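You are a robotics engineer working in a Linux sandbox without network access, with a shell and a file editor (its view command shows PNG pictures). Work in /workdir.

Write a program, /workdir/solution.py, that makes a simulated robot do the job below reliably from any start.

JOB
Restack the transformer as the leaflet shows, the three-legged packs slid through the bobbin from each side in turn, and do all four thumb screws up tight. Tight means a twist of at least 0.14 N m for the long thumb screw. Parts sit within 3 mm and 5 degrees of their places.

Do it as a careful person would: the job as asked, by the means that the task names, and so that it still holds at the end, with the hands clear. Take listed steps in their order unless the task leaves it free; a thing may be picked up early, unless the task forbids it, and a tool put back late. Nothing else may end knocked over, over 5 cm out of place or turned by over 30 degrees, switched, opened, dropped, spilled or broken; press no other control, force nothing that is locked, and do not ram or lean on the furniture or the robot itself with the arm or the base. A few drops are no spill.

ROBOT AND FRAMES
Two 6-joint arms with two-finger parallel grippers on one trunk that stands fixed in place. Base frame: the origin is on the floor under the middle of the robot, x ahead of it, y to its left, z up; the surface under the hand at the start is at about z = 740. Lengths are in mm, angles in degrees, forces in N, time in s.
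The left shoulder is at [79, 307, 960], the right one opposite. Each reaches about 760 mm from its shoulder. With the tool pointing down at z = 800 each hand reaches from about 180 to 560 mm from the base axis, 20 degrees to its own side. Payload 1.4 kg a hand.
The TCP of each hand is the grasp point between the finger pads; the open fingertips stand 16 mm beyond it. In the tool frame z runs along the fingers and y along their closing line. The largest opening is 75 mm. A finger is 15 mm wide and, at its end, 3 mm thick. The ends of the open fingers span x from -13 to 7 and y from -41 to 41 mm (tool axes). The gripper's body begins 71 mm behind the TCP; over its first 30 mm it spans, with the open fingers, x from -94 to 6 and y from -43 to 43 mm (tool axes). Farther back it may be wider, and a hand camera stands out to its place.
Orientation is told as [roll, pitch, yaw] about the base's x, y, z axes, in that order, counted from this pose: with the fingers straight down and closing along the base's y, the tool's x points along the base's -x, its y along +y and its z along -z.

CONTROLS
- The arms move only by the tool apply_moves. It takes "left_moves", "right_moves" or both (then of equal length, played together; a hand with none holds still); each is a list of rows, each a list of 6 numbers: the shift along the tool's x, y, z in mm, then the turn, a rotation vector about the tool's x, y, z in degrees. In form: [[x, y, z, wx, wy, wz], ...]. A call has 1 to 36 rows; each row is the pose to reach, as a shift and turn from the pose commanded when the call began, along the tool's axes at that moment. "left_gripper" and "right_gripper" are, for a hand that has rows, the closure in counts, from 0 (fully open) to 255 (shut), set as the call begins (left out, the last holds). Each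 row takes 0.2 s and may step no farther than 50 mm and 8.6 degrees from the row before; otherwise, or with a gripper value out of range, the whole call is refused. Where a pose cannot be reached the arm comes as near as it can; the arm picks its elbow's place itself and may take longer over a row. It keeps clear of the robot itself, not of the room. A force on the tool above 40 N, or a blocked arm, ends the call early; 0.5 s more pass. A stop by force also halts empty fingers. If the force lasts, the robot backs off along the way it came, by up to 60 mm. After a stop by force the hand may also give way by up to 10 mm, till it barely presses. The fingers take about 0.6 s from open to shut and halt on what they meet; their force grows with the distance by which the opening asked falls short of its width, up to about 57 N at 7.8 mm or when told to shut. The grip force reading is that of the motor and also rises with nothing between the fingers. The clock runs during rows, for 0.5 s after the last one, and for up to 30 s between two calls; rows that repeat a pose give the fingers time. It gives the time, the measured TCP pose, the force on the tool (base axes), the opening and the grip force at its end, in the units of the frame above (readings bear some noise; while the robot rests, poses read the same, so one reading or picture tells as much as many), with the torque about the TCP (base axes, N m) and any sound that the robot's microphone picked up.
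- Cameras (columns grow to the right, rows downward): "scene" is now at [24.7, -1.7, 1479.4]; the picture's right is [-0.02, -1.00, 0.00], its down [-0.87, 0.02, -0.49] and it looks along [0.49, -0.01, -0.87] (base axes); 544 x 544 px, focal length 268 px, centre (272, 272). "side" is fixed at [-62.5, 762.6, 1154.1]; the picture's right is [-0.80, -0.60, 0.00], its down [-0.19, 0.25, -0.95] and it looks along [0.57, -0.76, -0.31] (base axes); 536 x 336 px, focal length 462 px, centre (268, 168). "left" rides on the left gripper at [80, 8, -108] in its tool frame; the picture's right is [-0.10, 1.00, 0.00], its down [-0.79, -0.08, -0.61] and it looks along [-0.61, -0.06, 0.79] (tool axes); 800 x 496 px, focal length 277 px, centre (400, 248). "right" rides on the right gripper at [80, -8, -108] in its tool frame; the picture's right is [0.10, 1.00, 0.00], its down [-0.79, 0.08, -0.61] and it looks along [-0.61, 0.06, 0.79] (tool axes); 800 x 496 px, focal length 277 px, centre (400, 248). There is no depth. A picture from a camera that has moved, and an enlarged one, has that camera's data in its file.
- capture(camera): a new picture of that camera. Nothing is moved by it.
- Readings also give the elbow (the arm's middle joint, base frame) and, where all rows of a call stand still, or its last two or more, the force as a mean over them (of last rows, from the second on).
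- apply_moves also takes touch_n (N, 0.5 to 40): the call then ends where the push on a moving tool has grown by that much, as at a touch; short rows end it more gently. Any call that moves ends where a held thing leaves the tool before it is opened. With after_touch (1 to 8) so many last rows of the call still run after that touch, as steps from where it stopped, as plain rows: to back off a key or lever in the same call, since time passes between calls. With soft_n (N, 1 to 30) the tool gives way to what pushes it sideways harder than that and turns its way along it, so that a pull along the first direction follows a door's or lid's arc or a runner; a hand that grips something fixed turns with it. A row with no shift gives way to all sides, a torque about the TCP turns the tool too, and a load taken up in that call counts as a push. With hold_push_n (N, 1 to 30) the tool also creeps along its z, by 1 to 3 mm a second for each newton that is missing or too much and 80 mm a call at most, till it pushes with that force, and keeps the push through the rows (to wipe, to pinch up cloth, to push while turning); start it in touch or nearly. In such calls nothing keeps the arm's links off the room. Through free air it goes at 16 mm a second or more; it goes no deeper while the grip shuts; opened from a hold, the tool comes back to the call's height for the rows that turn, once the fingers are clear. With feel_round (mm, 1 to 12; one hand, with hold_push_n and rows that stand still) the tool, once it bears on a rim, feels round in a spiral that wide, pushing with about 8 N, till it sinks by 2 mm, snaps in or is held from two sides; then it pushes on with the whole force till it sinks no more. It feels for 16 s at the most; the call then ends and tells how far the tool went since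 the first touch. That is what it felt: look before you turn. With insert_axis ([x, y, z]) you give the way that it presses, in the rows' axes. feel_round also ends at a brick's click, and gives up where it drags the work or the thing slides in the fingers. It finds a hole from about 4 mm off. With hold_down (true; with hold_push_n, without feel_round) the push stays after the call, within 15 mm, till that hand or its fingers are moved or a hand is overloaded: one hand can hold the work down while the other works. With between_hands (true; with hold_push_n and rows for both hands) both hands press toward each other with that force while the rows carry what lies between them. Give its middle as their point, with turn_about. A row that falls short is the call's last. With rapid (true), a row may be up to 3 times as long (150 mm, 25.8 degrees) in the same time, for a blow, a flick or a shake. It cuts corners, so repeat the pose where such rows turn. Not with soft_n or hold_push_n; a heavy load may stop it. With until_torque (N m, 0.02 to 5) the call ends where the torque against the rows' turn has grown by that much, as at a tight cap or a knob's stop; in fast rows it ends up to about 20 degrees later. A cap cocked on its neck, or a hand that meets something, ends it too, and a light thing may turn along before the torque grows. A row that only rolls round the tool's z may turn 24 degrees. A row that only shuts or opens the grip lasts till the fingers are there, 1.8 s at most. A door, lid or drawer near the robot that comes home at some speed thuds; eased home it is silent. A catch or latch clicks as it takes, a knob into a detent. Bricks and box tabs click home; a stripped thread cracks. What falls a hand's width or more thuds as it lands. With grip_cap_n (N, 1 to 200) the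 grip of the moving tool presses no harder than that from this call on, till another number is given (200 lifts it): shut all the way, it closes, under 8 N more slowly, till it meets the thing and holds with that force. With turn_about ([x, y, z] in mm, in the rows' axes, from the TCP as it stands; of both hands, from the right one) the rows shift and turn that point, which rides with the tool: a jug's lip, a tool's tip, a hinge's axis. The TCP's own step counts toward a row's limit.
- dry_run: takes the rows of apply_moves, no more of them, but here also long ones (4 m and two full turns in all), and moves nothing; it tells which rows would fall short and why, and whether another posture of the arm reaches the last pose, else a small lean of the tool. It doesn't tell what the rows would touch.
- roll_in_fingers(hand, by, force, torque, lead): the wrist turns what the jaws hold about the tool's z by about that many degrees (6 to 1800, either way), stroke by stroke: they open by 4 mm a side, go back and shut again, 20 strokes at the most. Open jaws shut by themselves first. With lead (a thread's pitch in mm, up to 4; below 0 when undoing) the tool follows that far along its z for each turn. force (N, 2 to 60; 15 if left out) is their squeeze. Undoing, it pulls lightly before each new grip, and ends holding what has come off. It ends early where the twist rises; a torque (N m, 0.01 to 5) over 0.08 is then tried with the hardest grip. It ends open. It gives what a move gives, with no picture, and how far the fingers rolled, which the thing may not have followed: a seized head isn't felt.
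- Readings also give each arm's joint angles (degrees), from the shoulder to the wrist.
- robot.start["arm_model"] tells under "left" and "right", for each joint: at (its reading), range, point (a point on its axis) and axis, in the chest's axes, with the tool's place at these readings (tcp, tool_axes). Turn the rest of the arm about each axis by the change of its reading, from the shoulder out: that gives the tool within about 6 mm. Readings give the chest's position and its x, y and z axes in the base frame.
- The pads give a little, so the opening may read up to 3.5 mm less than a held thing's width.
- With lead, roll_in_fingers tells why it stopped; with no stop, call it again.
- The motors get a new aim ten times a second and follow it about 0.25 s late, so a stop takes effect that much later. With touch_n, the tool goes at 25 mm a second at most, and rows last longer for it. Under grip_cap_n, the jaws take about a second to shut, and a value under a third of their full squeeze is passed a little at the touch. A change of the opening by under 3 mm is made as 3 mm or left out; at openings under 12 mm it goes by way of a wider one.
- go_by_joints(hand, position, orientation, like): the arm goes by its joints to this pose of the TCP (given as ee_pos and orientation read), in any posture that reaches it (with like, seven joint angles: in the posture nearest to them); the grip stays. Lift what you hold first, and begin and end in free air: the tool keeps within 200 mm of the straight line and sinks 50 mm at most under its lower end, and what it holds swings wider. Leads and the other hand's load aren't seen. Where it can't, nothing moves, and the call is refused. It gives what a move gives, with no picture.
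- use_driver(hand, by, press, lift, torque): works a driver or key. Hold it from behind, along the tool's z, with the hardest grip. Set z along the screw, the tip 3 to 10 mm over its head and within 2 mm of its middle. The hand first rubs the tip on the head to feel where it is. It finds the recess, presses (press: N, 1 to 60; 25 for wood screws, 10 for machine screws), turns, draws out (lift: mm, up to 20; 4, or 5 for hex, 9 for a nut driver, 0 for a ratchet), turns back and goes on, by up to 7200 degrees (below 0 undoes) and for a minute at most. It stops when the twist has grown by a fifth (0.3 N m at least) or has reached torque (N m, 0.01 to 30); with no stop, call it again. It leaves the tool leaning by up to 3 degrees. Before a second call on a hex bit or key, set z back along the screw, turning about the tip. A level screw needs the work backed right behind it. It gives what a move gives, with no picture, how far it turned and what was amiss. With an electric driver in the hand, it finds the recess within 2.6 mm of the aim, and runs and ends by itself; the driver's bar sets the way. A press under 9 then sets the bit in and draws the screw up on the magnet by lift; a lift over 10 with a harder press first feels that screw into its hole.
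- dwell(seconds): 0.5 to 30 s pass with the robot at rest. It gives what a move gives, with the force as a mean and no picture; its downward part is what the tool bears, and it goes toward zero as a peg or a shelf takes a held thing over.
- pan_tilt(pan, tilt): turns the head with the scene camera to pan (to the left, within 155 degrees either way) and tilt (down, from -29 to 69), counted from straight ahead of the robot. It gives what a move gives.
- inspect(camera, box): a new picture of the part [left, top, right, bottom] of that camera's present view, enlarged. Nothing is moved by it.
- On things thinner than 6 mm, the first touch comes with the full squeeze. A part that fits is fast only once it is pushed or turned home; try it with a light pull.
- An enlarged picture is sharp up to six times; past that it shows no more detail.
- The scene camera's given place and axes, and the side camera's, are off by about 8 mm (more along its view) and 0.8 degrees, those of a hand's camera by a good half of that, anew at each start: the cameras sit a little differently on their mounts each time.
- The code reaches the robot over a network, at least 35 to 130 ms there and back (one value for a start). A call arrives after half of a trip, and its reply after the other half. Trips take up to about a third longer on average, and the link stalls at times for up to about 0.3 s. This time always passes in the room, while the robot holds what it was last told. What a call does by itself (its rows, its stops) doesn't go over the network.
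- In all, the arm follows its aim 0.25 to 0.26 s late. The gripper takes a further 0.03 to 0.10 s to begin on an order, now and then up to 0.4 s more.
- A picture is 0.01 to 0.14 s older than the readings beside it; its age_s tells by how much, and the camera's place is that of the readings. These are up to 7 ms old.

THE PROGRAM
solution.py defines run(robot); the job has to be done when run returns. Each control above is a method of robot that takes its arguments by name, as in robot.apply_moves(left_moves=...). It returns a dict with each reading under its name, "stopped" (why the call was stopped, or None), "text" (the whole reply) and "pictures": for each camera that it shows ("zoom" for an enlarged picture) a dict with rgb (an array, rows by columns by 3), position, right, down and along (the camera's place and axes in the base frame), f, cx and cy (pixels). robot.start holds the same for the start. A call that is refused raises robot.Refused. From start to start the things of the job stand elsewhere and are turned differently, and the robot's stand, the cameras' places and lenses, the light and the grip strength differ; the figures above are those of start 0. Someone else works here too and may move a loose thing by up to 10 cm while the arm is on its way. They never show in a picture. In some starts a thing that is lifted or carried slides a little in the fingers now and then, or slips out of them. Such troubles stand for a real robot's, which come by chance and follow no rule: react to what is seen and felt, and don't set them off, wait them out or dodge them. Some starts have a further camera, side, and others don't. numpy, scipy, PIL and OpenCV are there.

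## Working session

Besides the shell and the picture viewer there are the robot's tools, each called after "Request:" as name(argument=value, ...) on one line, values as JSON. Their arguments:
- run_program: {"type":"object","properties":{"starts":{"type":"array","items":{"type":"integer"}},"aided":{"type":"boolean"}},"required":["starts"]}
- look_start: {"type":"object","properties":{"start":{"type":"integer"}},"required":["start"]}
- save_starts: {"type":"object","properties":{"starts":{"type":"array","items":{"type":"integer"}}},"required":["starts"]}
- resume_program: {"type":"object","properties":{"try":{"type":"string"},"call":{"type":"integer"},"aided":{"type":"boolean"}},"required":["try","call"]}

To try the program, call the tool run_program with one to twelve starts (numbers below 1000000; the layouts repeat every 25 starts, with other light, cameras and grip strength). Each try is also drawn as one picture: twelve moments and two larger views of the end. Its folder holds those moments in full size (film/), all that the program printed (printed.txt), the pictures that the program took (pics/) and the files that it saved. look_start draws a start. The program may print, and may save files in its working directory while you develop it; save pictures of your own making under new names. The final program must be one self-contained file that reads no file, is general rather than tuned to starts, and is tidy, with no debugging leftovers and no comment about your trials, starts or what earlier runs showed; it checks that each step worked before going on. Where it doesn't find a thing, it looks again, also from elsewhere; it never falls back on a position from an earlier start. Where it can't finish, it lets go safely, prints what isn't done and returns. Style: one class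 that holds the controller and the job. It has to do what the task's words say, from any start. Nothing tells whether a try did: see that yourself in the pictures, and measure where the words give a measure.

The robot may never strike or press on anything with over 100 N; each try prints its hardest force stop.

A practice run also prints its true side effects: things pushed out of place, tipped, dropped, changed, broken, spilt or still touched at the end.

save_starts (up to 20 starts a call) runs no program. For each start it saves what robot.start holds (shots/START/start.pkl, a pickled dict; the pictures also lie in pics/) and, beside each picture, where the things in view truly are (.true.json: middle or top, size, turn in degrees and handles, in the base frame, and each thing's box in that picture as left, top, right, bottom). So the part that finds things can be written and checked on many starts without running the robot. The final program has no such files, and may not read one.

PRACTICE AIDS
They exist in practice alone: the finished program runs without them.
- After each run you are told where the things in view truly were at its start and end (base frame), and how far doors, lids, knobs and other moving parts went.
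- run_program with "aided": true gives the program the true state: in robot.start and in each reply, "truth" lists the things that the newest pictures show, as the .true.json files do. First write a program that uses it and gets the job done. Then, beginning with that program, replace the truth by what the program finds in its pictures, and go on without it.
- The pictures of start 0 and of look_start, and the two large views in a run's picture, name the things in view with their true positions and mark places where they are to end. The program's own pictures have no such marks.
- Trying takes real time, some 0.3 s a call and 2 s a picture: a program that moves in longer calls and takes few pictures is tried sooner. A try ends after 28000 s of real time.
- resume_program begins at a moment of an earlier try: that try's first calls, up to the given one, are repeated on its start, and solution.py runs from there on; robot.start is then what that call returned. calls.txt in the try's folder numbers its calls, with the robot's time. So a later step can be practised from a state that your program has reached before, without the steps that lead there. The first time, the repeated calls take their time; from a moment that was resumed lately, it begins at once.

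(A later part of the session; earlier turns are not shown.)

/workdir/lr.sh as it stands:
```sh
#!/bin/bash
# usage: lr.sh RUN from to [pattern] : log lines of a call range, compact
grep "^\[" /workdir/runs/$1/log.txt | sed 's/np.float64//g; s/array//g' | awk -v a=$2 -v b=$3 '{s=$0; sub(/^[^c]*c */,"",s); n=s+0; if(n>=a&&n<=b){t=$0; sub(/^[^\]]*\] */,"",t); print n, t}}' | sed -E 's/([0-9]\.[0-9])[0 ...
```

```bash
cd /workdir; cat src/job3.py
```

```text
    # ------------------------------------------------------------ squaring the stack
    def come_over(self, sites, yaws, opening=75):
        """Brings a hand over the first of some sites at the stack; gives the hand, its poses at the sites, and its view."""
        world, options = self.surroundings(), []
        hover = max(STACK_Z + 13 - sites[0][2], 32)
        for hand in SIDE:
            for yaw, pitch in [(yaw, pitch) for yaw in yaws for pitch in range(-48, 1, 8)]:
                poses = [top_grip(np.array(site, float), yaw, pitch) for site in sites]
                q = self.joints_for(hand, np.array(poses + [lifted(poses[0], hover + 18)]))
                if reserve(q).min() > 4 and all(self.room_at(hand, hand_bulk(opening), T, world, 6) > 1.5 for T in poses):
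                    options.append((strain(q).sum() + abs(pitch) / 40 + np.abs(q[-1] - self.joints(hand)).max() / 200, hand, poses))
        if not options:
            raise RuntimeError("no hand can square the stack")
        _, hand, poses = min(options, key=lambda option: option[0])
        log('SQUARE', hand, self.joints_for(hand, poses[0]).round(), twist(poses[0], ORIGIN))  #D
        self.park(OTHER[hand])
        self.travel(hand, lifted(poses[0], hover + 18))
        self.jaws(hand, opening)
        for radius, tolerance in ((8, 1.5), (3, 0.8)):
            view = self.sight_work(hand, radius)
            self.approach(hand, lifted(poses[0], hover - 4), (0, 0, 6), tolerance, tries=3)
        keep(self, view, 'over')  #D
        return hand, poses, view

    def squeeze(self, hand, T, width, force=25):
        """Presses the stack from both sides, to that width at the most; gives a view of it from above."""
        above = self.tool_pose(hand)[2, 3] + 13 - T[2, 3]
        self.approach(hand, T, (0, 0, 6), 0.7, tries=3)
        found = self.jaws(hand, 0, 8, grip_cap_n=force)
        log('  squeezed', found, self.reply[hand + "_grip_force"], truths([0, 0, 36], 26))  #D
        self.jaws(hand, 75, 3)
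        self.glide(hand, lifted(T, above), step=10)
        if found > width:
            raise RuntimeError("the stack doesn't close up")
        return self.sight_work(hand, 5)

    def close_stack(self):
        """Presses each straight pack and its three-legged one together; from then on the packs count as one body with the foot."""
        hand, (T,), _ = self.come_over([(0, 0, -1)], (0,))
        view = self.squeeze(hand, T, 56.5)
        self.things, self.work = [t for t in self.things if not t["kind"]["rails"]], STACK
        self.measure_placed(self.placed(BOBBIN)[0], [view])

    def square_ends(self, bracket):
        """Brings the ends of the packs and of a bracket flush, so that their holes are in line."""
        hand, (T,), _ = self.come_over([(0, 0.9 * bracket["goal"][1, 3], -1)], (90, -90))
        bracket["T"][0, 3] *= 0.5
        self.measure_placed(bracket, [self.squeeze(hand, T, 67.5)], 3)
        bracket["flush"] = True

    def press_brackets(self):
        """Presses the brackets against the bobbin, since they lie close to tipping off the stack, and sees to one that has tipped."""
        screws, brackets = self.placed(SCREW), [t for t in self.placed(BRACKET) if len(self.beside(SCREW, t["goal"])) < 2]
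        hand, (T,), view = self.come_over([(-10 if screws else 0, 0, STACK_Z + 6)], (0,))
        for bracket in brackets:
            if not (self.measure_placed(bracket, [view], 3) or self.measure_placed(bracket, [self.sight_work(hand, 5)], 5, 0.32)):
                if self.beside(SCREW, bracket["goal"]):
                    return self.push_back(bracket)
                bracket["placed"] = False
                return self.survey()
        if len(brackets) == 2:
            view = self.squeeze(hand, T, 64.5, 12)
            keep(self, view, 'pressed')  #D
        for bracket in brackets:
            self.measure_placed(bracket, [view], 3)
            bracket["snug"] = True

    def push_back(self, bracket):
        """Sweeps the shut fingers along a bracket that has swung off the stack about its one screw."""
        side, bracket["T"] = np.sign(bracket["goal"][1, 3]), np.array(bracket["goal"])
        hand, path, _ = self.come_over([(x, y * side, 25) for x, y in ((35, 68), (0, 55), (-12, 47))], (0,), 0)
        onward = clearance(hand_bulk(0), path[-1], bulk([(BRACKET, bracket["goal"])])) + 2
        self.glide(hand, *path, step=5)
        self.glide(hand, shifted(path[-1], (0, -side * onward, 0)), step=1.5)
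        log('  pushed', onward, twist(self.tool_pose(hand), path[-1]))  #D
        self.glide(hand, path[-1], lifted(path[-1], 45), step=6)
        bracket["snug"] = False

    # ------------------------------------------------------------ putting the screws in
    def post_watcher(self, hand, hole):
        """Sets the hand's camera where it sees over the hole, across the scene camera's line of sight."""
        other = OTHER[hand]
        points = np.array([(*hole[:2], z) for z in range(37, 100, 6)] + [(x, y, PLATE_Z + 1) for x in (-47, 47) for y in (-67, 67)])
        blockers = self.known_solids(self.held) + self.arm_solids(other, self.tool_pose(other)) + self.arm_solids(other, lifted(self.tool_pose(other), -25))
        ahead = unit((hole - self.scene_pose[:3, 3])[:2])

        def cost(direction, q):
            return strain(q) + 1 / (1.02 - (unit(direction[:2]) @ ahead) ** 2) + 10 * (direction[2] + 0.62) ** 2

        T = self.viewpoint(hand, points, cost, (190, 240, 310), blockers, 35, (22, 30, 38, 48))
        if T is None:
            raise RuntimeError("the %s hand's camera can't get a view of the stack" % hand)
        log('  post', hand, (T @ self.mount(hand))[:3, 3].round(), self.joints_for(hand, T).round())  #D
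        self.travel(hand, T, 25)

    def two_views(self, hand):
        """The work as the hand's camera and the scene camera see it."""
        view = self.picture("scene", np.array([(0, 0, 30.0)]))
        fit = self.fit_foot_on_board(view, [ORIGIN], 8)
        log('  scene', round(fit["match"], 2), fit["count"], twist(fit["T"], ORIGIN))  #D
        view["T"] = inv(fit["T"]) @ view["T"]
        return [self.sight_work(hand, 8), view]

    def fit_screw(self, thing, views, guesses, radius):
        """The screw's pose near the guesses, as the views show it, or None."""
        middle = guesses[len(guesses) // 2]
        views = [crop(view, move(middle, (0, 0, -25)), 55 + radius, self.known_solids(thing)) for view in views]
        starts = [middle] + [T for first, second in (views, views[::-1]) for start in search(SCREW, guesses, first, radius, keep=3)
                             for T in search(SCREW, [start], second, radius, keep=1)]
        spread = (radius, radius, radius, 6, 6, 0.1)
        fit = max((refine(SCREW, T, views, spread, middle, (2.5, 1.6, 1.0, 0.6, 0.4, 0.3)) for T in starts), key=evidence)
        fit = polish(SCREW, fit, views, spread, middle)
        log('  screw', round(fit["match"], 2), fit["count"], move(fit["T"], (0, 0, -60)), rotvec(fit["T"] @ inv(pose(turn("z", bearing(fit["T"][:3, 0])))))[:2], 'centre', move(fit["T"], (0, 0, -27)), truths(move(fit["T"], (0, 0, -27)), 14))  #D
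        return fit["T"] if fit["match"] > 0.42 and fit["count"] > 40 else None

    def beside(self, kind, T):
        """The placed parts of a kind on the same side of the bobbin as T."""
        return [t for t in self.placed(kind) if t["goal"][1, 3] * T[1, 3] > 0]

    def bracket_hole(self, goal, views):
        """How far from the screw's goal the bracket's hole is seen."""
        bracket, least = self.beside(BRACKET, goal)[0], 0.27 if self.beside(SCREW, goal) else 0.33
        if not (self.measure_placed(bracket, views, 3) or self.measure_placed(bracket, self.two_views(OTHER[self.held["hand"]]), 5, least) or bracket["doubted"]):
            bracket.update(snug=False, doubted=True)
            raise RuntimeError("a bracket doesn't show in its place")
        holes = move(bracket["T"], [(x, 0, 0) for x in (HOLE_X, -HOLE_X)]) - goal[:3, 3]
        return min(holes * [1, 1, 0], key=np.linalg.norm)

    def toward_arm(self, inward, across=0.0):
        """A level shift toward the holding arm's shoulder, and across that."""
        return turn("z", self.joints(self.held["hand"])[0]) @ [-inward, across, 0]

    def hover(self, goal):
        """Brings the held screw to rest just over the bracket's hole, a little short of it, since the arm slides outward where it presses."""
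        tolerance = (0.8, 0.8, 1.8)
        for _ in range(7):
            hole = self.bracket_hole(goal, self.sight_load(8))
            aim = shifted(goal, hole * max(0.5, 1 - 1 / (np.linalg.norm(hole) + 0.1)) + self.toward_arm(0.7) + [0, 0, 22.5])
            self.retreat = lifted(aim, 8) @ inv(self.held["grip"])
            if self.is_at(aim, tolerance):
                return True
            near = self.is_at(aim, (5, 5, 14))
            self.bring(aim if near else lifted(aim, 8), self.side_step((goal[0, 3], 0, 0)), tolerance if near else 2.5)
        return False

    def lowest_release(self, goal):
        """How far under the goal the hand has room to take a bracket's first screw, which would kick the bracket if it dropped far."""
        hand, world, depth = self.held["hand"], self.surroundings(), 0
        while depth < DEEPER and not self.beside(SCREW, goal):
            T = lifted(goal, -depth - 2) @ inv(self.held["grip"])
            if reserve(self.joints_for(hand, T)) < 3 or self.room_at(hand, hand_bulk(OPEN_ON_HEAD), T, world, 6) < 4:
                break
            depth += 2
        return -depth

    def lower_screw(self, goal):
        """Lowers the screw in short moves, swaying where it sticks; tells whether it got deep enough to drop by itself."""
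        def height():
            return self.pose_of(self.held)[2, 3] - goal[2, 3]

        start, lowest, stuck = self.pose_of(self.held), self.lowest_release(goal), 0
        sways = np.array([(0.7, 0), (2.2, 0), (1.5, 1.4), (1.5, -1.4), (0, 0)])
        self.carry(lifted(start, 16.3 - height()), step=1.5)
        self.is_at(lifted(start, 16.3 - start[2, 3] + goal[2, 3]), 1)  #D
        while height() > lowest + (2.5 if lowest else 4) and stuck < (len(sways) if height() > 9 else 3 if lowest else 1):
            before = height()
            sway = self.toward_arm(*sways[stuck]) * (1 if before > 9 else 0.6)
            self.carry(shifted(goal, sway + [0, 0, max(before - 3.8, lowest - 1)]), step=1.3)
            log('  lower', stuck, lowest, round(before, 1), round(height(), 1), move(self.pose_of(self.held), (0, 0, -60)), self.pose_of(self.held)[:2, 3])  #D
            stuck = stuck + 1 if height() > before - 1.6 else 0
            if stuck and height() > 9:
                self.sight_load(3)
        if height() < 10 and (stuck or np.linalg.norm((self.pose_of(self.held) - goal)[:2, 3]) > 0.9):
            self.carry(lifted(goal, height() + 0.3), step=1.3)
            log('  centred', move(self.pose_of(self.held), (0, 0, -60)), self.pose_of(self.held)[:2, 3])  #D
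        return height() < 10

    def put_screw(self, goal):
        """Lowers the held screw into its hole and lets it drop; from the hole's rim it is lifted and aimed anew."""
        thing, hand = self.held, self.held["hand"]
        self.travel(hand, lifted(goal, 46) @ inv(thing["grip"]), 12)
        self.post_watcher(OTHER[hand], goal[:3, 3])
        for _ in range(5):
            if self.hover(goal) and self.lower_screw(goal):
                break
            self.carry(lifted(self.pose_of(thing), goal[2, 3] + 25 - self.pose_of(thing)[2, 3]), step=3)
        else:
            raise RuntimeError("a screw doesn't go into its hole")
        self.let_go()
        for _ in range(2):
            views = self.two_views(OTHER[hand])
            T = self.fit_screw(thing, views, [pose(None, (*goal[:2, 3], z)) for z in (60, 68, 76)], 8)
            for view in views:  #D
                keep(self, view, 'left')  #D
            if T is not None and np.linalg.norm(move(T, (0, 0, STACK_Z - T[2, 3]))[:2] - goal[:2, 3]) < 3:
                thing.update(placed=True, goal=goal, T=pose(None, (*goal[:2, 3], T[2, 3])), tightened=0)
                return self.watch_brackets(views)
            self.park(hand)
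        raise RuntimeError("a screw doesn't stand in its hole")

    def watch_brackets(self, views):
        """Notes a bracket with one screw in it that has crept outward or doesn't show."""
        for bracket in self.placed(BRACKET):
            if len(self.beside(SCREW, bracket["goal"])) == 1:
                seen = self.measure_placed(bracket, views, 3, 0.3)
                bracket["snug"] = seen and (abs(bracket["T"][1, 3]) < HOLE_Y + 0.3 or len(self.placed(SCREW)) > 2)

    # ------------------------------------------------------------ doing up the screws
    def plan_strokes(self, thing, above):
        """The hand, its lean and the headings between which it can turn the screw, and go the same way above it."""
        world, best = self.surroundings(without=thing), None
        head, yaws = np.r_[thing["goal"][:2, 3], SEATED_Z], np.arange(170, -171, -5.0)
        for hand in SIDE:
            for pitch in (-15, -24, -33, -42):
                poses = np.array([top_grip(head, yaw, pitch) for yaw in yaws])
                able = np.minimum(reserve(self.joints_for(hand, poses)), reserve(self.joints_for(hand, lifted(poses, above - SEATED_Z)))) > 7
                run = []
                for yaw, T, ok in zip(yaws, poses, able):
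                    run = run + [yaw] if ok and self.room_at(hand, hand_bulk(OPEN_ON_HEAD), T, world, 4) > 2 else []
                    merit = min(len(run), 40) * 5 + 1.5 * pitch
                    if len(run) > 6 and (best is None or merit > best[0]):
                        best = merit, hand, pitch, run
        if best is None:
            raise RuntimeError("no hand can turn a screw")
        return best[1], best[2], best[3][0], best[3][-1]

    def set_course(self, thing):
        """Goes through a stroke above the screw, noting at a few headings where the hand truly is; ends with the fingers round the head."""
        above = max(t["T"][2, 3] for t in self.placed(SCREW)) + 15
        hand, pitch, start, end = self.plan_strokes(thing, above + 6)
        yaws = np.linspace(end, start, 2 + int((start - end) / 70))
        course = {"hand": hand, "pitch": pitch, "axis": thing["goal"][:2, 3], "start": start, "end": end, "yaws": yaws, "fixes": [], "lift": 0.0}
        log('COURSE', hand, pitch, start, end, course["axis"])  #D
        self.park(OTHER[hand])
        self.travel(hand, top_grip(np.r_[course["axis"], above + 6], end, pitch), 12)
        self.jaws(hand, OPEN_ON_HEAD, grip_cap_n=200)
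        self.sight_work(hand, 8)
        for earlier, yaw in zip(np.r_[end, yaws], yaws):
            self.circle(course, above, earlier, yaw)
            self.sight_head(hand, thing)
            course["fixes"].append(twist(self.fix[hand], ORIGIN))
        self.approach(hand, top_grip(np.r_[course["axis"], thing["T"][2, 3]], start, pitch), (0, 0, 8), 1.5, tries=3)
        return course

    def course_joints(self, course, height, yaw):
        """The joints for a grip on the head at that height and heading; the hand's correction becomes the one seen there."""
        if course["fixes"]:
            yaws = course["yaws"][:len(course["fixes"])]
            self.fix[course["hand"]] = twisted(ORIGIN, np.array([np.interp(yaw, yaws, column) for column in np.transpose(course["fixes"])]))
        return self.joints_for(course["hand"], top_grip(np.r_[course["axis"], height + course["lift"]], yaw, course["pitch"]))

    def circle(self, course, height, start, end, sink=0.0, **options):
        """Turns the hand about the screw's axis, easing in and out; the wrist, which follows more slowly than the arm, is led ahead."""
        hand, n = course["hand"], int(abs(end - start) / 11) + 2
        done = np.cumsum(np.r_[0, 0.5, np.ones(n - 2), 0.5]) / (n - 1)
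        arm, wrist = (np.array([self.course_joints(course, height - sink * share, start + share * (end - start))
                                for share in np.interp(np.arange(1, n + 2) - lag, np.arange(n + 1), done)]) for lag in (0.45, 0.0))
        if not self.follow(hand, np.c_[arm[:, :3], wrist[:, 3:]], rapid=True, **options):
            raise RuntimeError("the %s arm was stopped: %s" % (hand, self.reply["stopped"]))
        tell(self, course, height - sink, end, 'circle')  #D
        if np.linalg.norm(move(self.tool_pose(hand), PAD)[:2] - course["axis"]) > 8:
            raise RuntimeError("the %s hand doesn't keep to a screw's axis" % hand)

    def return_stroke(self, course, height, yaw):
        """Turns the open hand back to where its strokes begin; the height that it misses there is made up for from then on."""
        hand, start = course["hand"], course["start"]
        self.circle(course, height, yaw, start, **closure(hand, OPEN_ON_HEAD))
        miss = (self.tool_pose(hand) - top_grip(np.r_[course["axis"], height], start, course["pitch"]))[2, 3]
        course["lift"] = np.clip(course["lift"] - 0.6 * miss, -6, 6)

    def sight_head(self, hand, thing):
        """Measures, with the hand's camera, how high a screw stands in its hole."""
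        view = self.sight_work(hand, 5)
        axis = thing["goal"][:2, 3]
        views = [crop(view, np.r_[axis, 55], 45, self.known_solids(thing))]
        fits = [refine(SCREW, pose(None, (*axis, z)), views, (0.6, 0.6, 4, 0.7, 0.7, 0.1), None, (1.6, 1.0, 0.6, 0.4, 0.3))
                for z in np.arange(SEATED_Z, max(thing["T"][2, 3], DROPPED_Z) + 4, 1.5)]
        fit = max(fits, key=evidence)
        log('  head', round(fit["match"], 2), fit["count"], fit["T"][:3, 3], truths(np.r_[axis, 30], 14))  #D
        keep(self, view, 'head')  #D
        if fit["match"] < 0.35:
            raise RuntimeError("a screw's head doesn't show in its place")
        thing["T"] = pose(None, (*axis, fit["T"][2, 3]))
        return fit["T"][2, 3]

    def run_down(self, course, thing):
        """Turns the screw with a light grip till its collar is on the bracket; one that doesn't sink is gripped harder and pushed."""
        hand, start, end = course["hand"], course["start"], course["end"]
        height, gain, stalls = thing["T"][2, 3], THREAD * (start - end) / 360, 0
        while height > SEATED_Z + (1.0 if stalls else 0.3):
            if stalls > 4:
                raise RuntimeError("a screw doesn't go down")
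            push = min(6.0, height - SEATED_Z) if stalls or height > DROPPED_Z + 1.5 else 0.0
            strokes = 2 if push else min(int((height - SEATED_Z) / gain) + 1, int(1.2 / gain) + 1)
            for level in height - gain * np.arange(strokes):
                self.circle(course, level, start, end, gain + push, **closure(hand, HEAD_WIDTH - (6 if push else 2.5)))
                if push:
                    self.jaws(hand, OPEN_ON_HEAD, 2)
                self.return_stroke(course, level - gain, end)
            fix, before, height = self.fix[hand], height, self.sight_head(hand, thing)
            stalls = stalls + 1 if before - height < 0.35 * strokes * gain else 0
            if np.linalg.norm((twist(self.fix[hand], fix))[:2]) > 4:
                raise RuntimeError("the foot has shifted")

    def twist_felt(self, course):
        """The torque on the hand about the screw's axis, the joints' friction included."""
        hand = course["hand"]
        lever = self.tool_pose(hand)[:2, 3] - course["axis"]
        force = self.reply[hand + "_wrist_force"]
        return self.reply[hand + "_torque"][2] + (lever[0] * force[1] - lever[1] * force[0]) / 1000

    def tighten(self, course, thing):
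        """Turns the screw on in short steps, with the hardest grip, till the aimed twist has been felt twice."""
        hand, start, height = course["hand"], course["start"], thing["T"][2, 3]
        steps = [(yaw, yaw - 11) for yaw in np.arange(start, course["end"] + 10, -11)]
        idle = []
        for yaw, onward in steps[:5]:
            self.circle(course, height, yaw, onward)
            idle.append(self.twist_felt(course))
        felt = 0
        for _ in range(int(900 / (11 * len(steps))) + 1):
            self.return_stroke(course, height, onward)
            self.jaws(hand, 0, 4)
            if not self.has_width(hand, HEAD_WIDTH):
                raise RuntimeError("the fingers miss a screw's head")
            for yaw, onward in steps:
                self.circle(course, height, yaw, onward)
                felt += self.twist_felt(course) - np.mean(idle) > AIMED_TWIST
                if felt == 2:
                    break
            log('  TWIST', np.round(idle, 2), round(self.twist_felt(course), 2), felt)  #D
            self.jaws(hand, OPEN_ON_HEAD, 3)
            if felt == 2:
                return
        raise RuntimeError("a screw doesn't get tight")

    def do_up(self, thing):
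        """Runs a screw down and tightens it."""
        course = self.set_course(thing)
        self.run_down(course, thing)
        self.tighten(course, thing)
        if self.sight_head(course["hand"], thing) > SEATED_Z + 1.2:
            raise RuntimeError("a screw is stiff before its collar is down")
        self.withdraw(course["hand"], 22)
        thing["tightened"] += 1

    # ------------------------------------------------------------ the job
    def next_step(self):
        """The leaflet's first step that isn't done; the packs of a squared stack are no longer listed one by one."""
        for step in leaflet_steps():
            if not (self.work is STACK and step["kind"]["rails"]):
                if not any(np.allclose(t["goal"][:3, 3], step["poses"][0, :3, 3]) for t in self.placed(step["kind"])):
                    return step
        return None

    def progress(self):
        packs = E_PACK["count"] + I_PACK["count"] + 1 if self.work is STACK else 0
        return self.ready + packs + sum(t["placed"] * (1 + t.get("flush", 0) + t.get("tightened", 0)) for t in self.things)

    def advance(self):
        """Does the next piece of the work; tells whether there was one. Each screw is tightened once more when all are tight."""
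        step, brackets = self.next_step(), self.placed(BRACKET)
        kind = step and step["kind"]
        if not self.ready:
            self.set_up()
        elif kind is BRACKET and self.work is not STACK:
            self.close_stack()
        elif kind is SCREW and not all(t["flush"] for t in brackets):
            self.square_ends(min(brackets, key=lambda t: t["flush"]))
        elif kind is SCREW and not all(t["snug"] for t in brackets):
            self.press_brackets()
        elif step:
            self.do_step(step)
        else:
            screw = min(self.placed(SCREW), key=lambda t: (t["tightened"], t.get("tries", 0), -t["T"][2, 3]))
            if screw["tightened"] == 2:
                return False
            screw["tries"] = screw.get("tries", 0) + 1
            self.do_up(screw)
        return True

    def left_to_do(self):
        step = self.next_step()
        if step is None:
            return "%d thumb screws are not known to be tight" % sum(not t["tightened"] for t in self.placed(SCREW))
        return "the next %s and all that follows it are not in place" % step["kind"]["name"]

    def stand_clear(self):
        """Lets go of what is still held, as low as it can, and takes both hands out of the way."""
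        for act in (self.back_off, self.put_away, self.set_down, self.park_both):
            try:
                act()
            except self.mishaps as mishap:
                print("While standing clear:", mishap)

    def do_job(self):
        """Works through the leaflet; after a mishap it looks round and takes up the first thing that isn't done."""
        trouble, best, idle = None, 0, 0
        while idle < 14:
            try:
                if trouble:
                    self.recover()
                trouble = None
                if not self.advance():
                    break
            except self.mishaps as mishap:
                log('TROUBLE', mishap, truths(), '' if isinstance(mishap, RuntimeError) else traceback.format_exc())  #D
                trouble = str(mishap)
            if self.progress() > best:  #D
                checkpoint(self, 'p%d' % self.progress())  #D
            best, idle = max(best, self.progress()), 0 if self.progress() > best else idle + 1
        else:
            print("Not done: %s (%s)." % (self.left_to_do(), trouble or "no grip on it worked"))
        self.stand_clear()
```

```bash
cd /workdir; W=260 ./lr.sh 039_start12 628 700 | head -60
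```

```text
628 work left 0.6 255 [2.1 -1.0 1.0 -0.1 -0.2 0.0]
628 placed bracket 0.5 122 [-1.1 -0.8 -0.3]
628 placed bracket 0.4 124 [-0.8 0.4 -0.5]
628 TRUTH ['woun 0 0 17 y90 t0', 'stra 0 22 20 y90 t0', 'thre 0 -5 20 y-90 t0', 'stra 0 -22 28 y90 t0', 'thre 0 6 28 y90 t0', 'thre 0 6 12 y90 t0', 'clam -1 -24 39 y-90 t0', 'clam -1 24 39 y90 t0']
628 options [(3.4), (11.4)]
628 STEP thumb screw right 3.4 [-60.8 -239.6 -11.5 23.7 78.9 -28.1] [6. 39. 107. 44. 79. 39.] [28. 37. 107. -14. 34. -36.]
632 board 0.4 513 [-1.8 0.1 -1.5 0.0 0.0 -0. ]
632 refit thumb screw 0.8 127 [-2. 1.3 0.1 2.1 2.7 -7.3]
634 board 0.5 513 [0.1 -0.4 0.3 -0. 0.0 -0.1]
634 refit thumb screw 0.8 138 [-0.1 0.1 0.3 0.8 0.9 0.1]
636 at pick [0.3 0.0 -0.5 0.0 0.2 -0.0]
637 gripped 16.3 53.4
639 grip 0.6 122 [0.4 -0.0 -1.4 -0.0 -2.1 0.0]
640 post left [-13. 202. 194.] [-4. 49. 68. 66. 143. -4.]
640 Traceback (most recent call last):
```

```bash
cd /workdir; cat t61.py | head -30; python3 t61.py 039_start12 clam 430 630 | head -40; ls runs/039_start12 runs/039_start12/pics | head -30
```

```text
import sys,pickle,numpy as np
run=sys.argv[1]; names=sys.argv[2].split(','); a,b=int(sys.argv[3]),int(sys.argv[4])
f=open(f'/workdir/runs/{run}/views.pkl','rb'); last=None
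while True:
    try: d=pickle.load(f)
    except EOFError: break
    if a<=d['call']<=b and d['truth']:
        foot=d['foot'] if d['foot'] is not None else np.array(eval(sys.argv[5]))
        s=['%s %d %d %d y%d t%d'%(t['name'][:4],*(np.array(t['centre'])-foot),t.get('yaw') or 0,t.get('tilt') or 0) for t in d['truth'] if any(n in t['name'] for n in names) and (t['centre'][2]>799 or 'all' in names)]
        s=sorted(s)
        if s!=last: print(d['call'],d['tag'],s)
        last=s
441 over ['clam -1 24 39 y90 t0', 'clam 3 -36 36 y-67 t24']
461 over ['clam -1 25 39 y90 t0', 'clam 0 -30 38 y-81 t24']
483 over ['clam -1 25 39 y90 t0', 'clam 0 -28 39 y-87 t24']
504 over ['clam -1 25 39 y90 t0', 'clam 1 -28 39 y-86 t24']
523 over ['clam -1 25 39 y90 t0', 'clam 0 -28 39 y-87 t24']
542 over ['clam -1 25 39 y90 t0', 'clam 0 -28 39 y-87 t23']
560 over ['clam -1 25 39 y90 t0', 'clam 0 -27 40 y-89 t24']
578 over ['clam -1 25 39 y90 t0', 'clam 0 -27 40 y-88 t23']
600 over ['clam -1 25 39 y90 t0', 'clam 0 -27 40 y-89 t24']
621 over ['clam -1 -23 39 y-91 t0', 'clam -1 25 39 y90 t0']
628 pressed ['clam -1 -24 39 y-90 t0', 'clam -1 24 39 y90 t0']
runs/039_start12:
calls.txt
film
film.png
log.txt
pics
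printed.txt
solution.py
views.pkl

runs/039_start12/pics:
459_zoom.json
459_zoom.png
469_zoom.json
469_zoom.png
479_zoom.json
479_zoom.png
483_zoom.json
483_zoom.png
485_zoom.json
485_zoom.png
487_zoom.json
487_zoom.png
491_zoom.json
491_zoom.png
493_zoom.json
493_zoom.png
504_zoom.json
504_zoom.png
506_zoom.json
```

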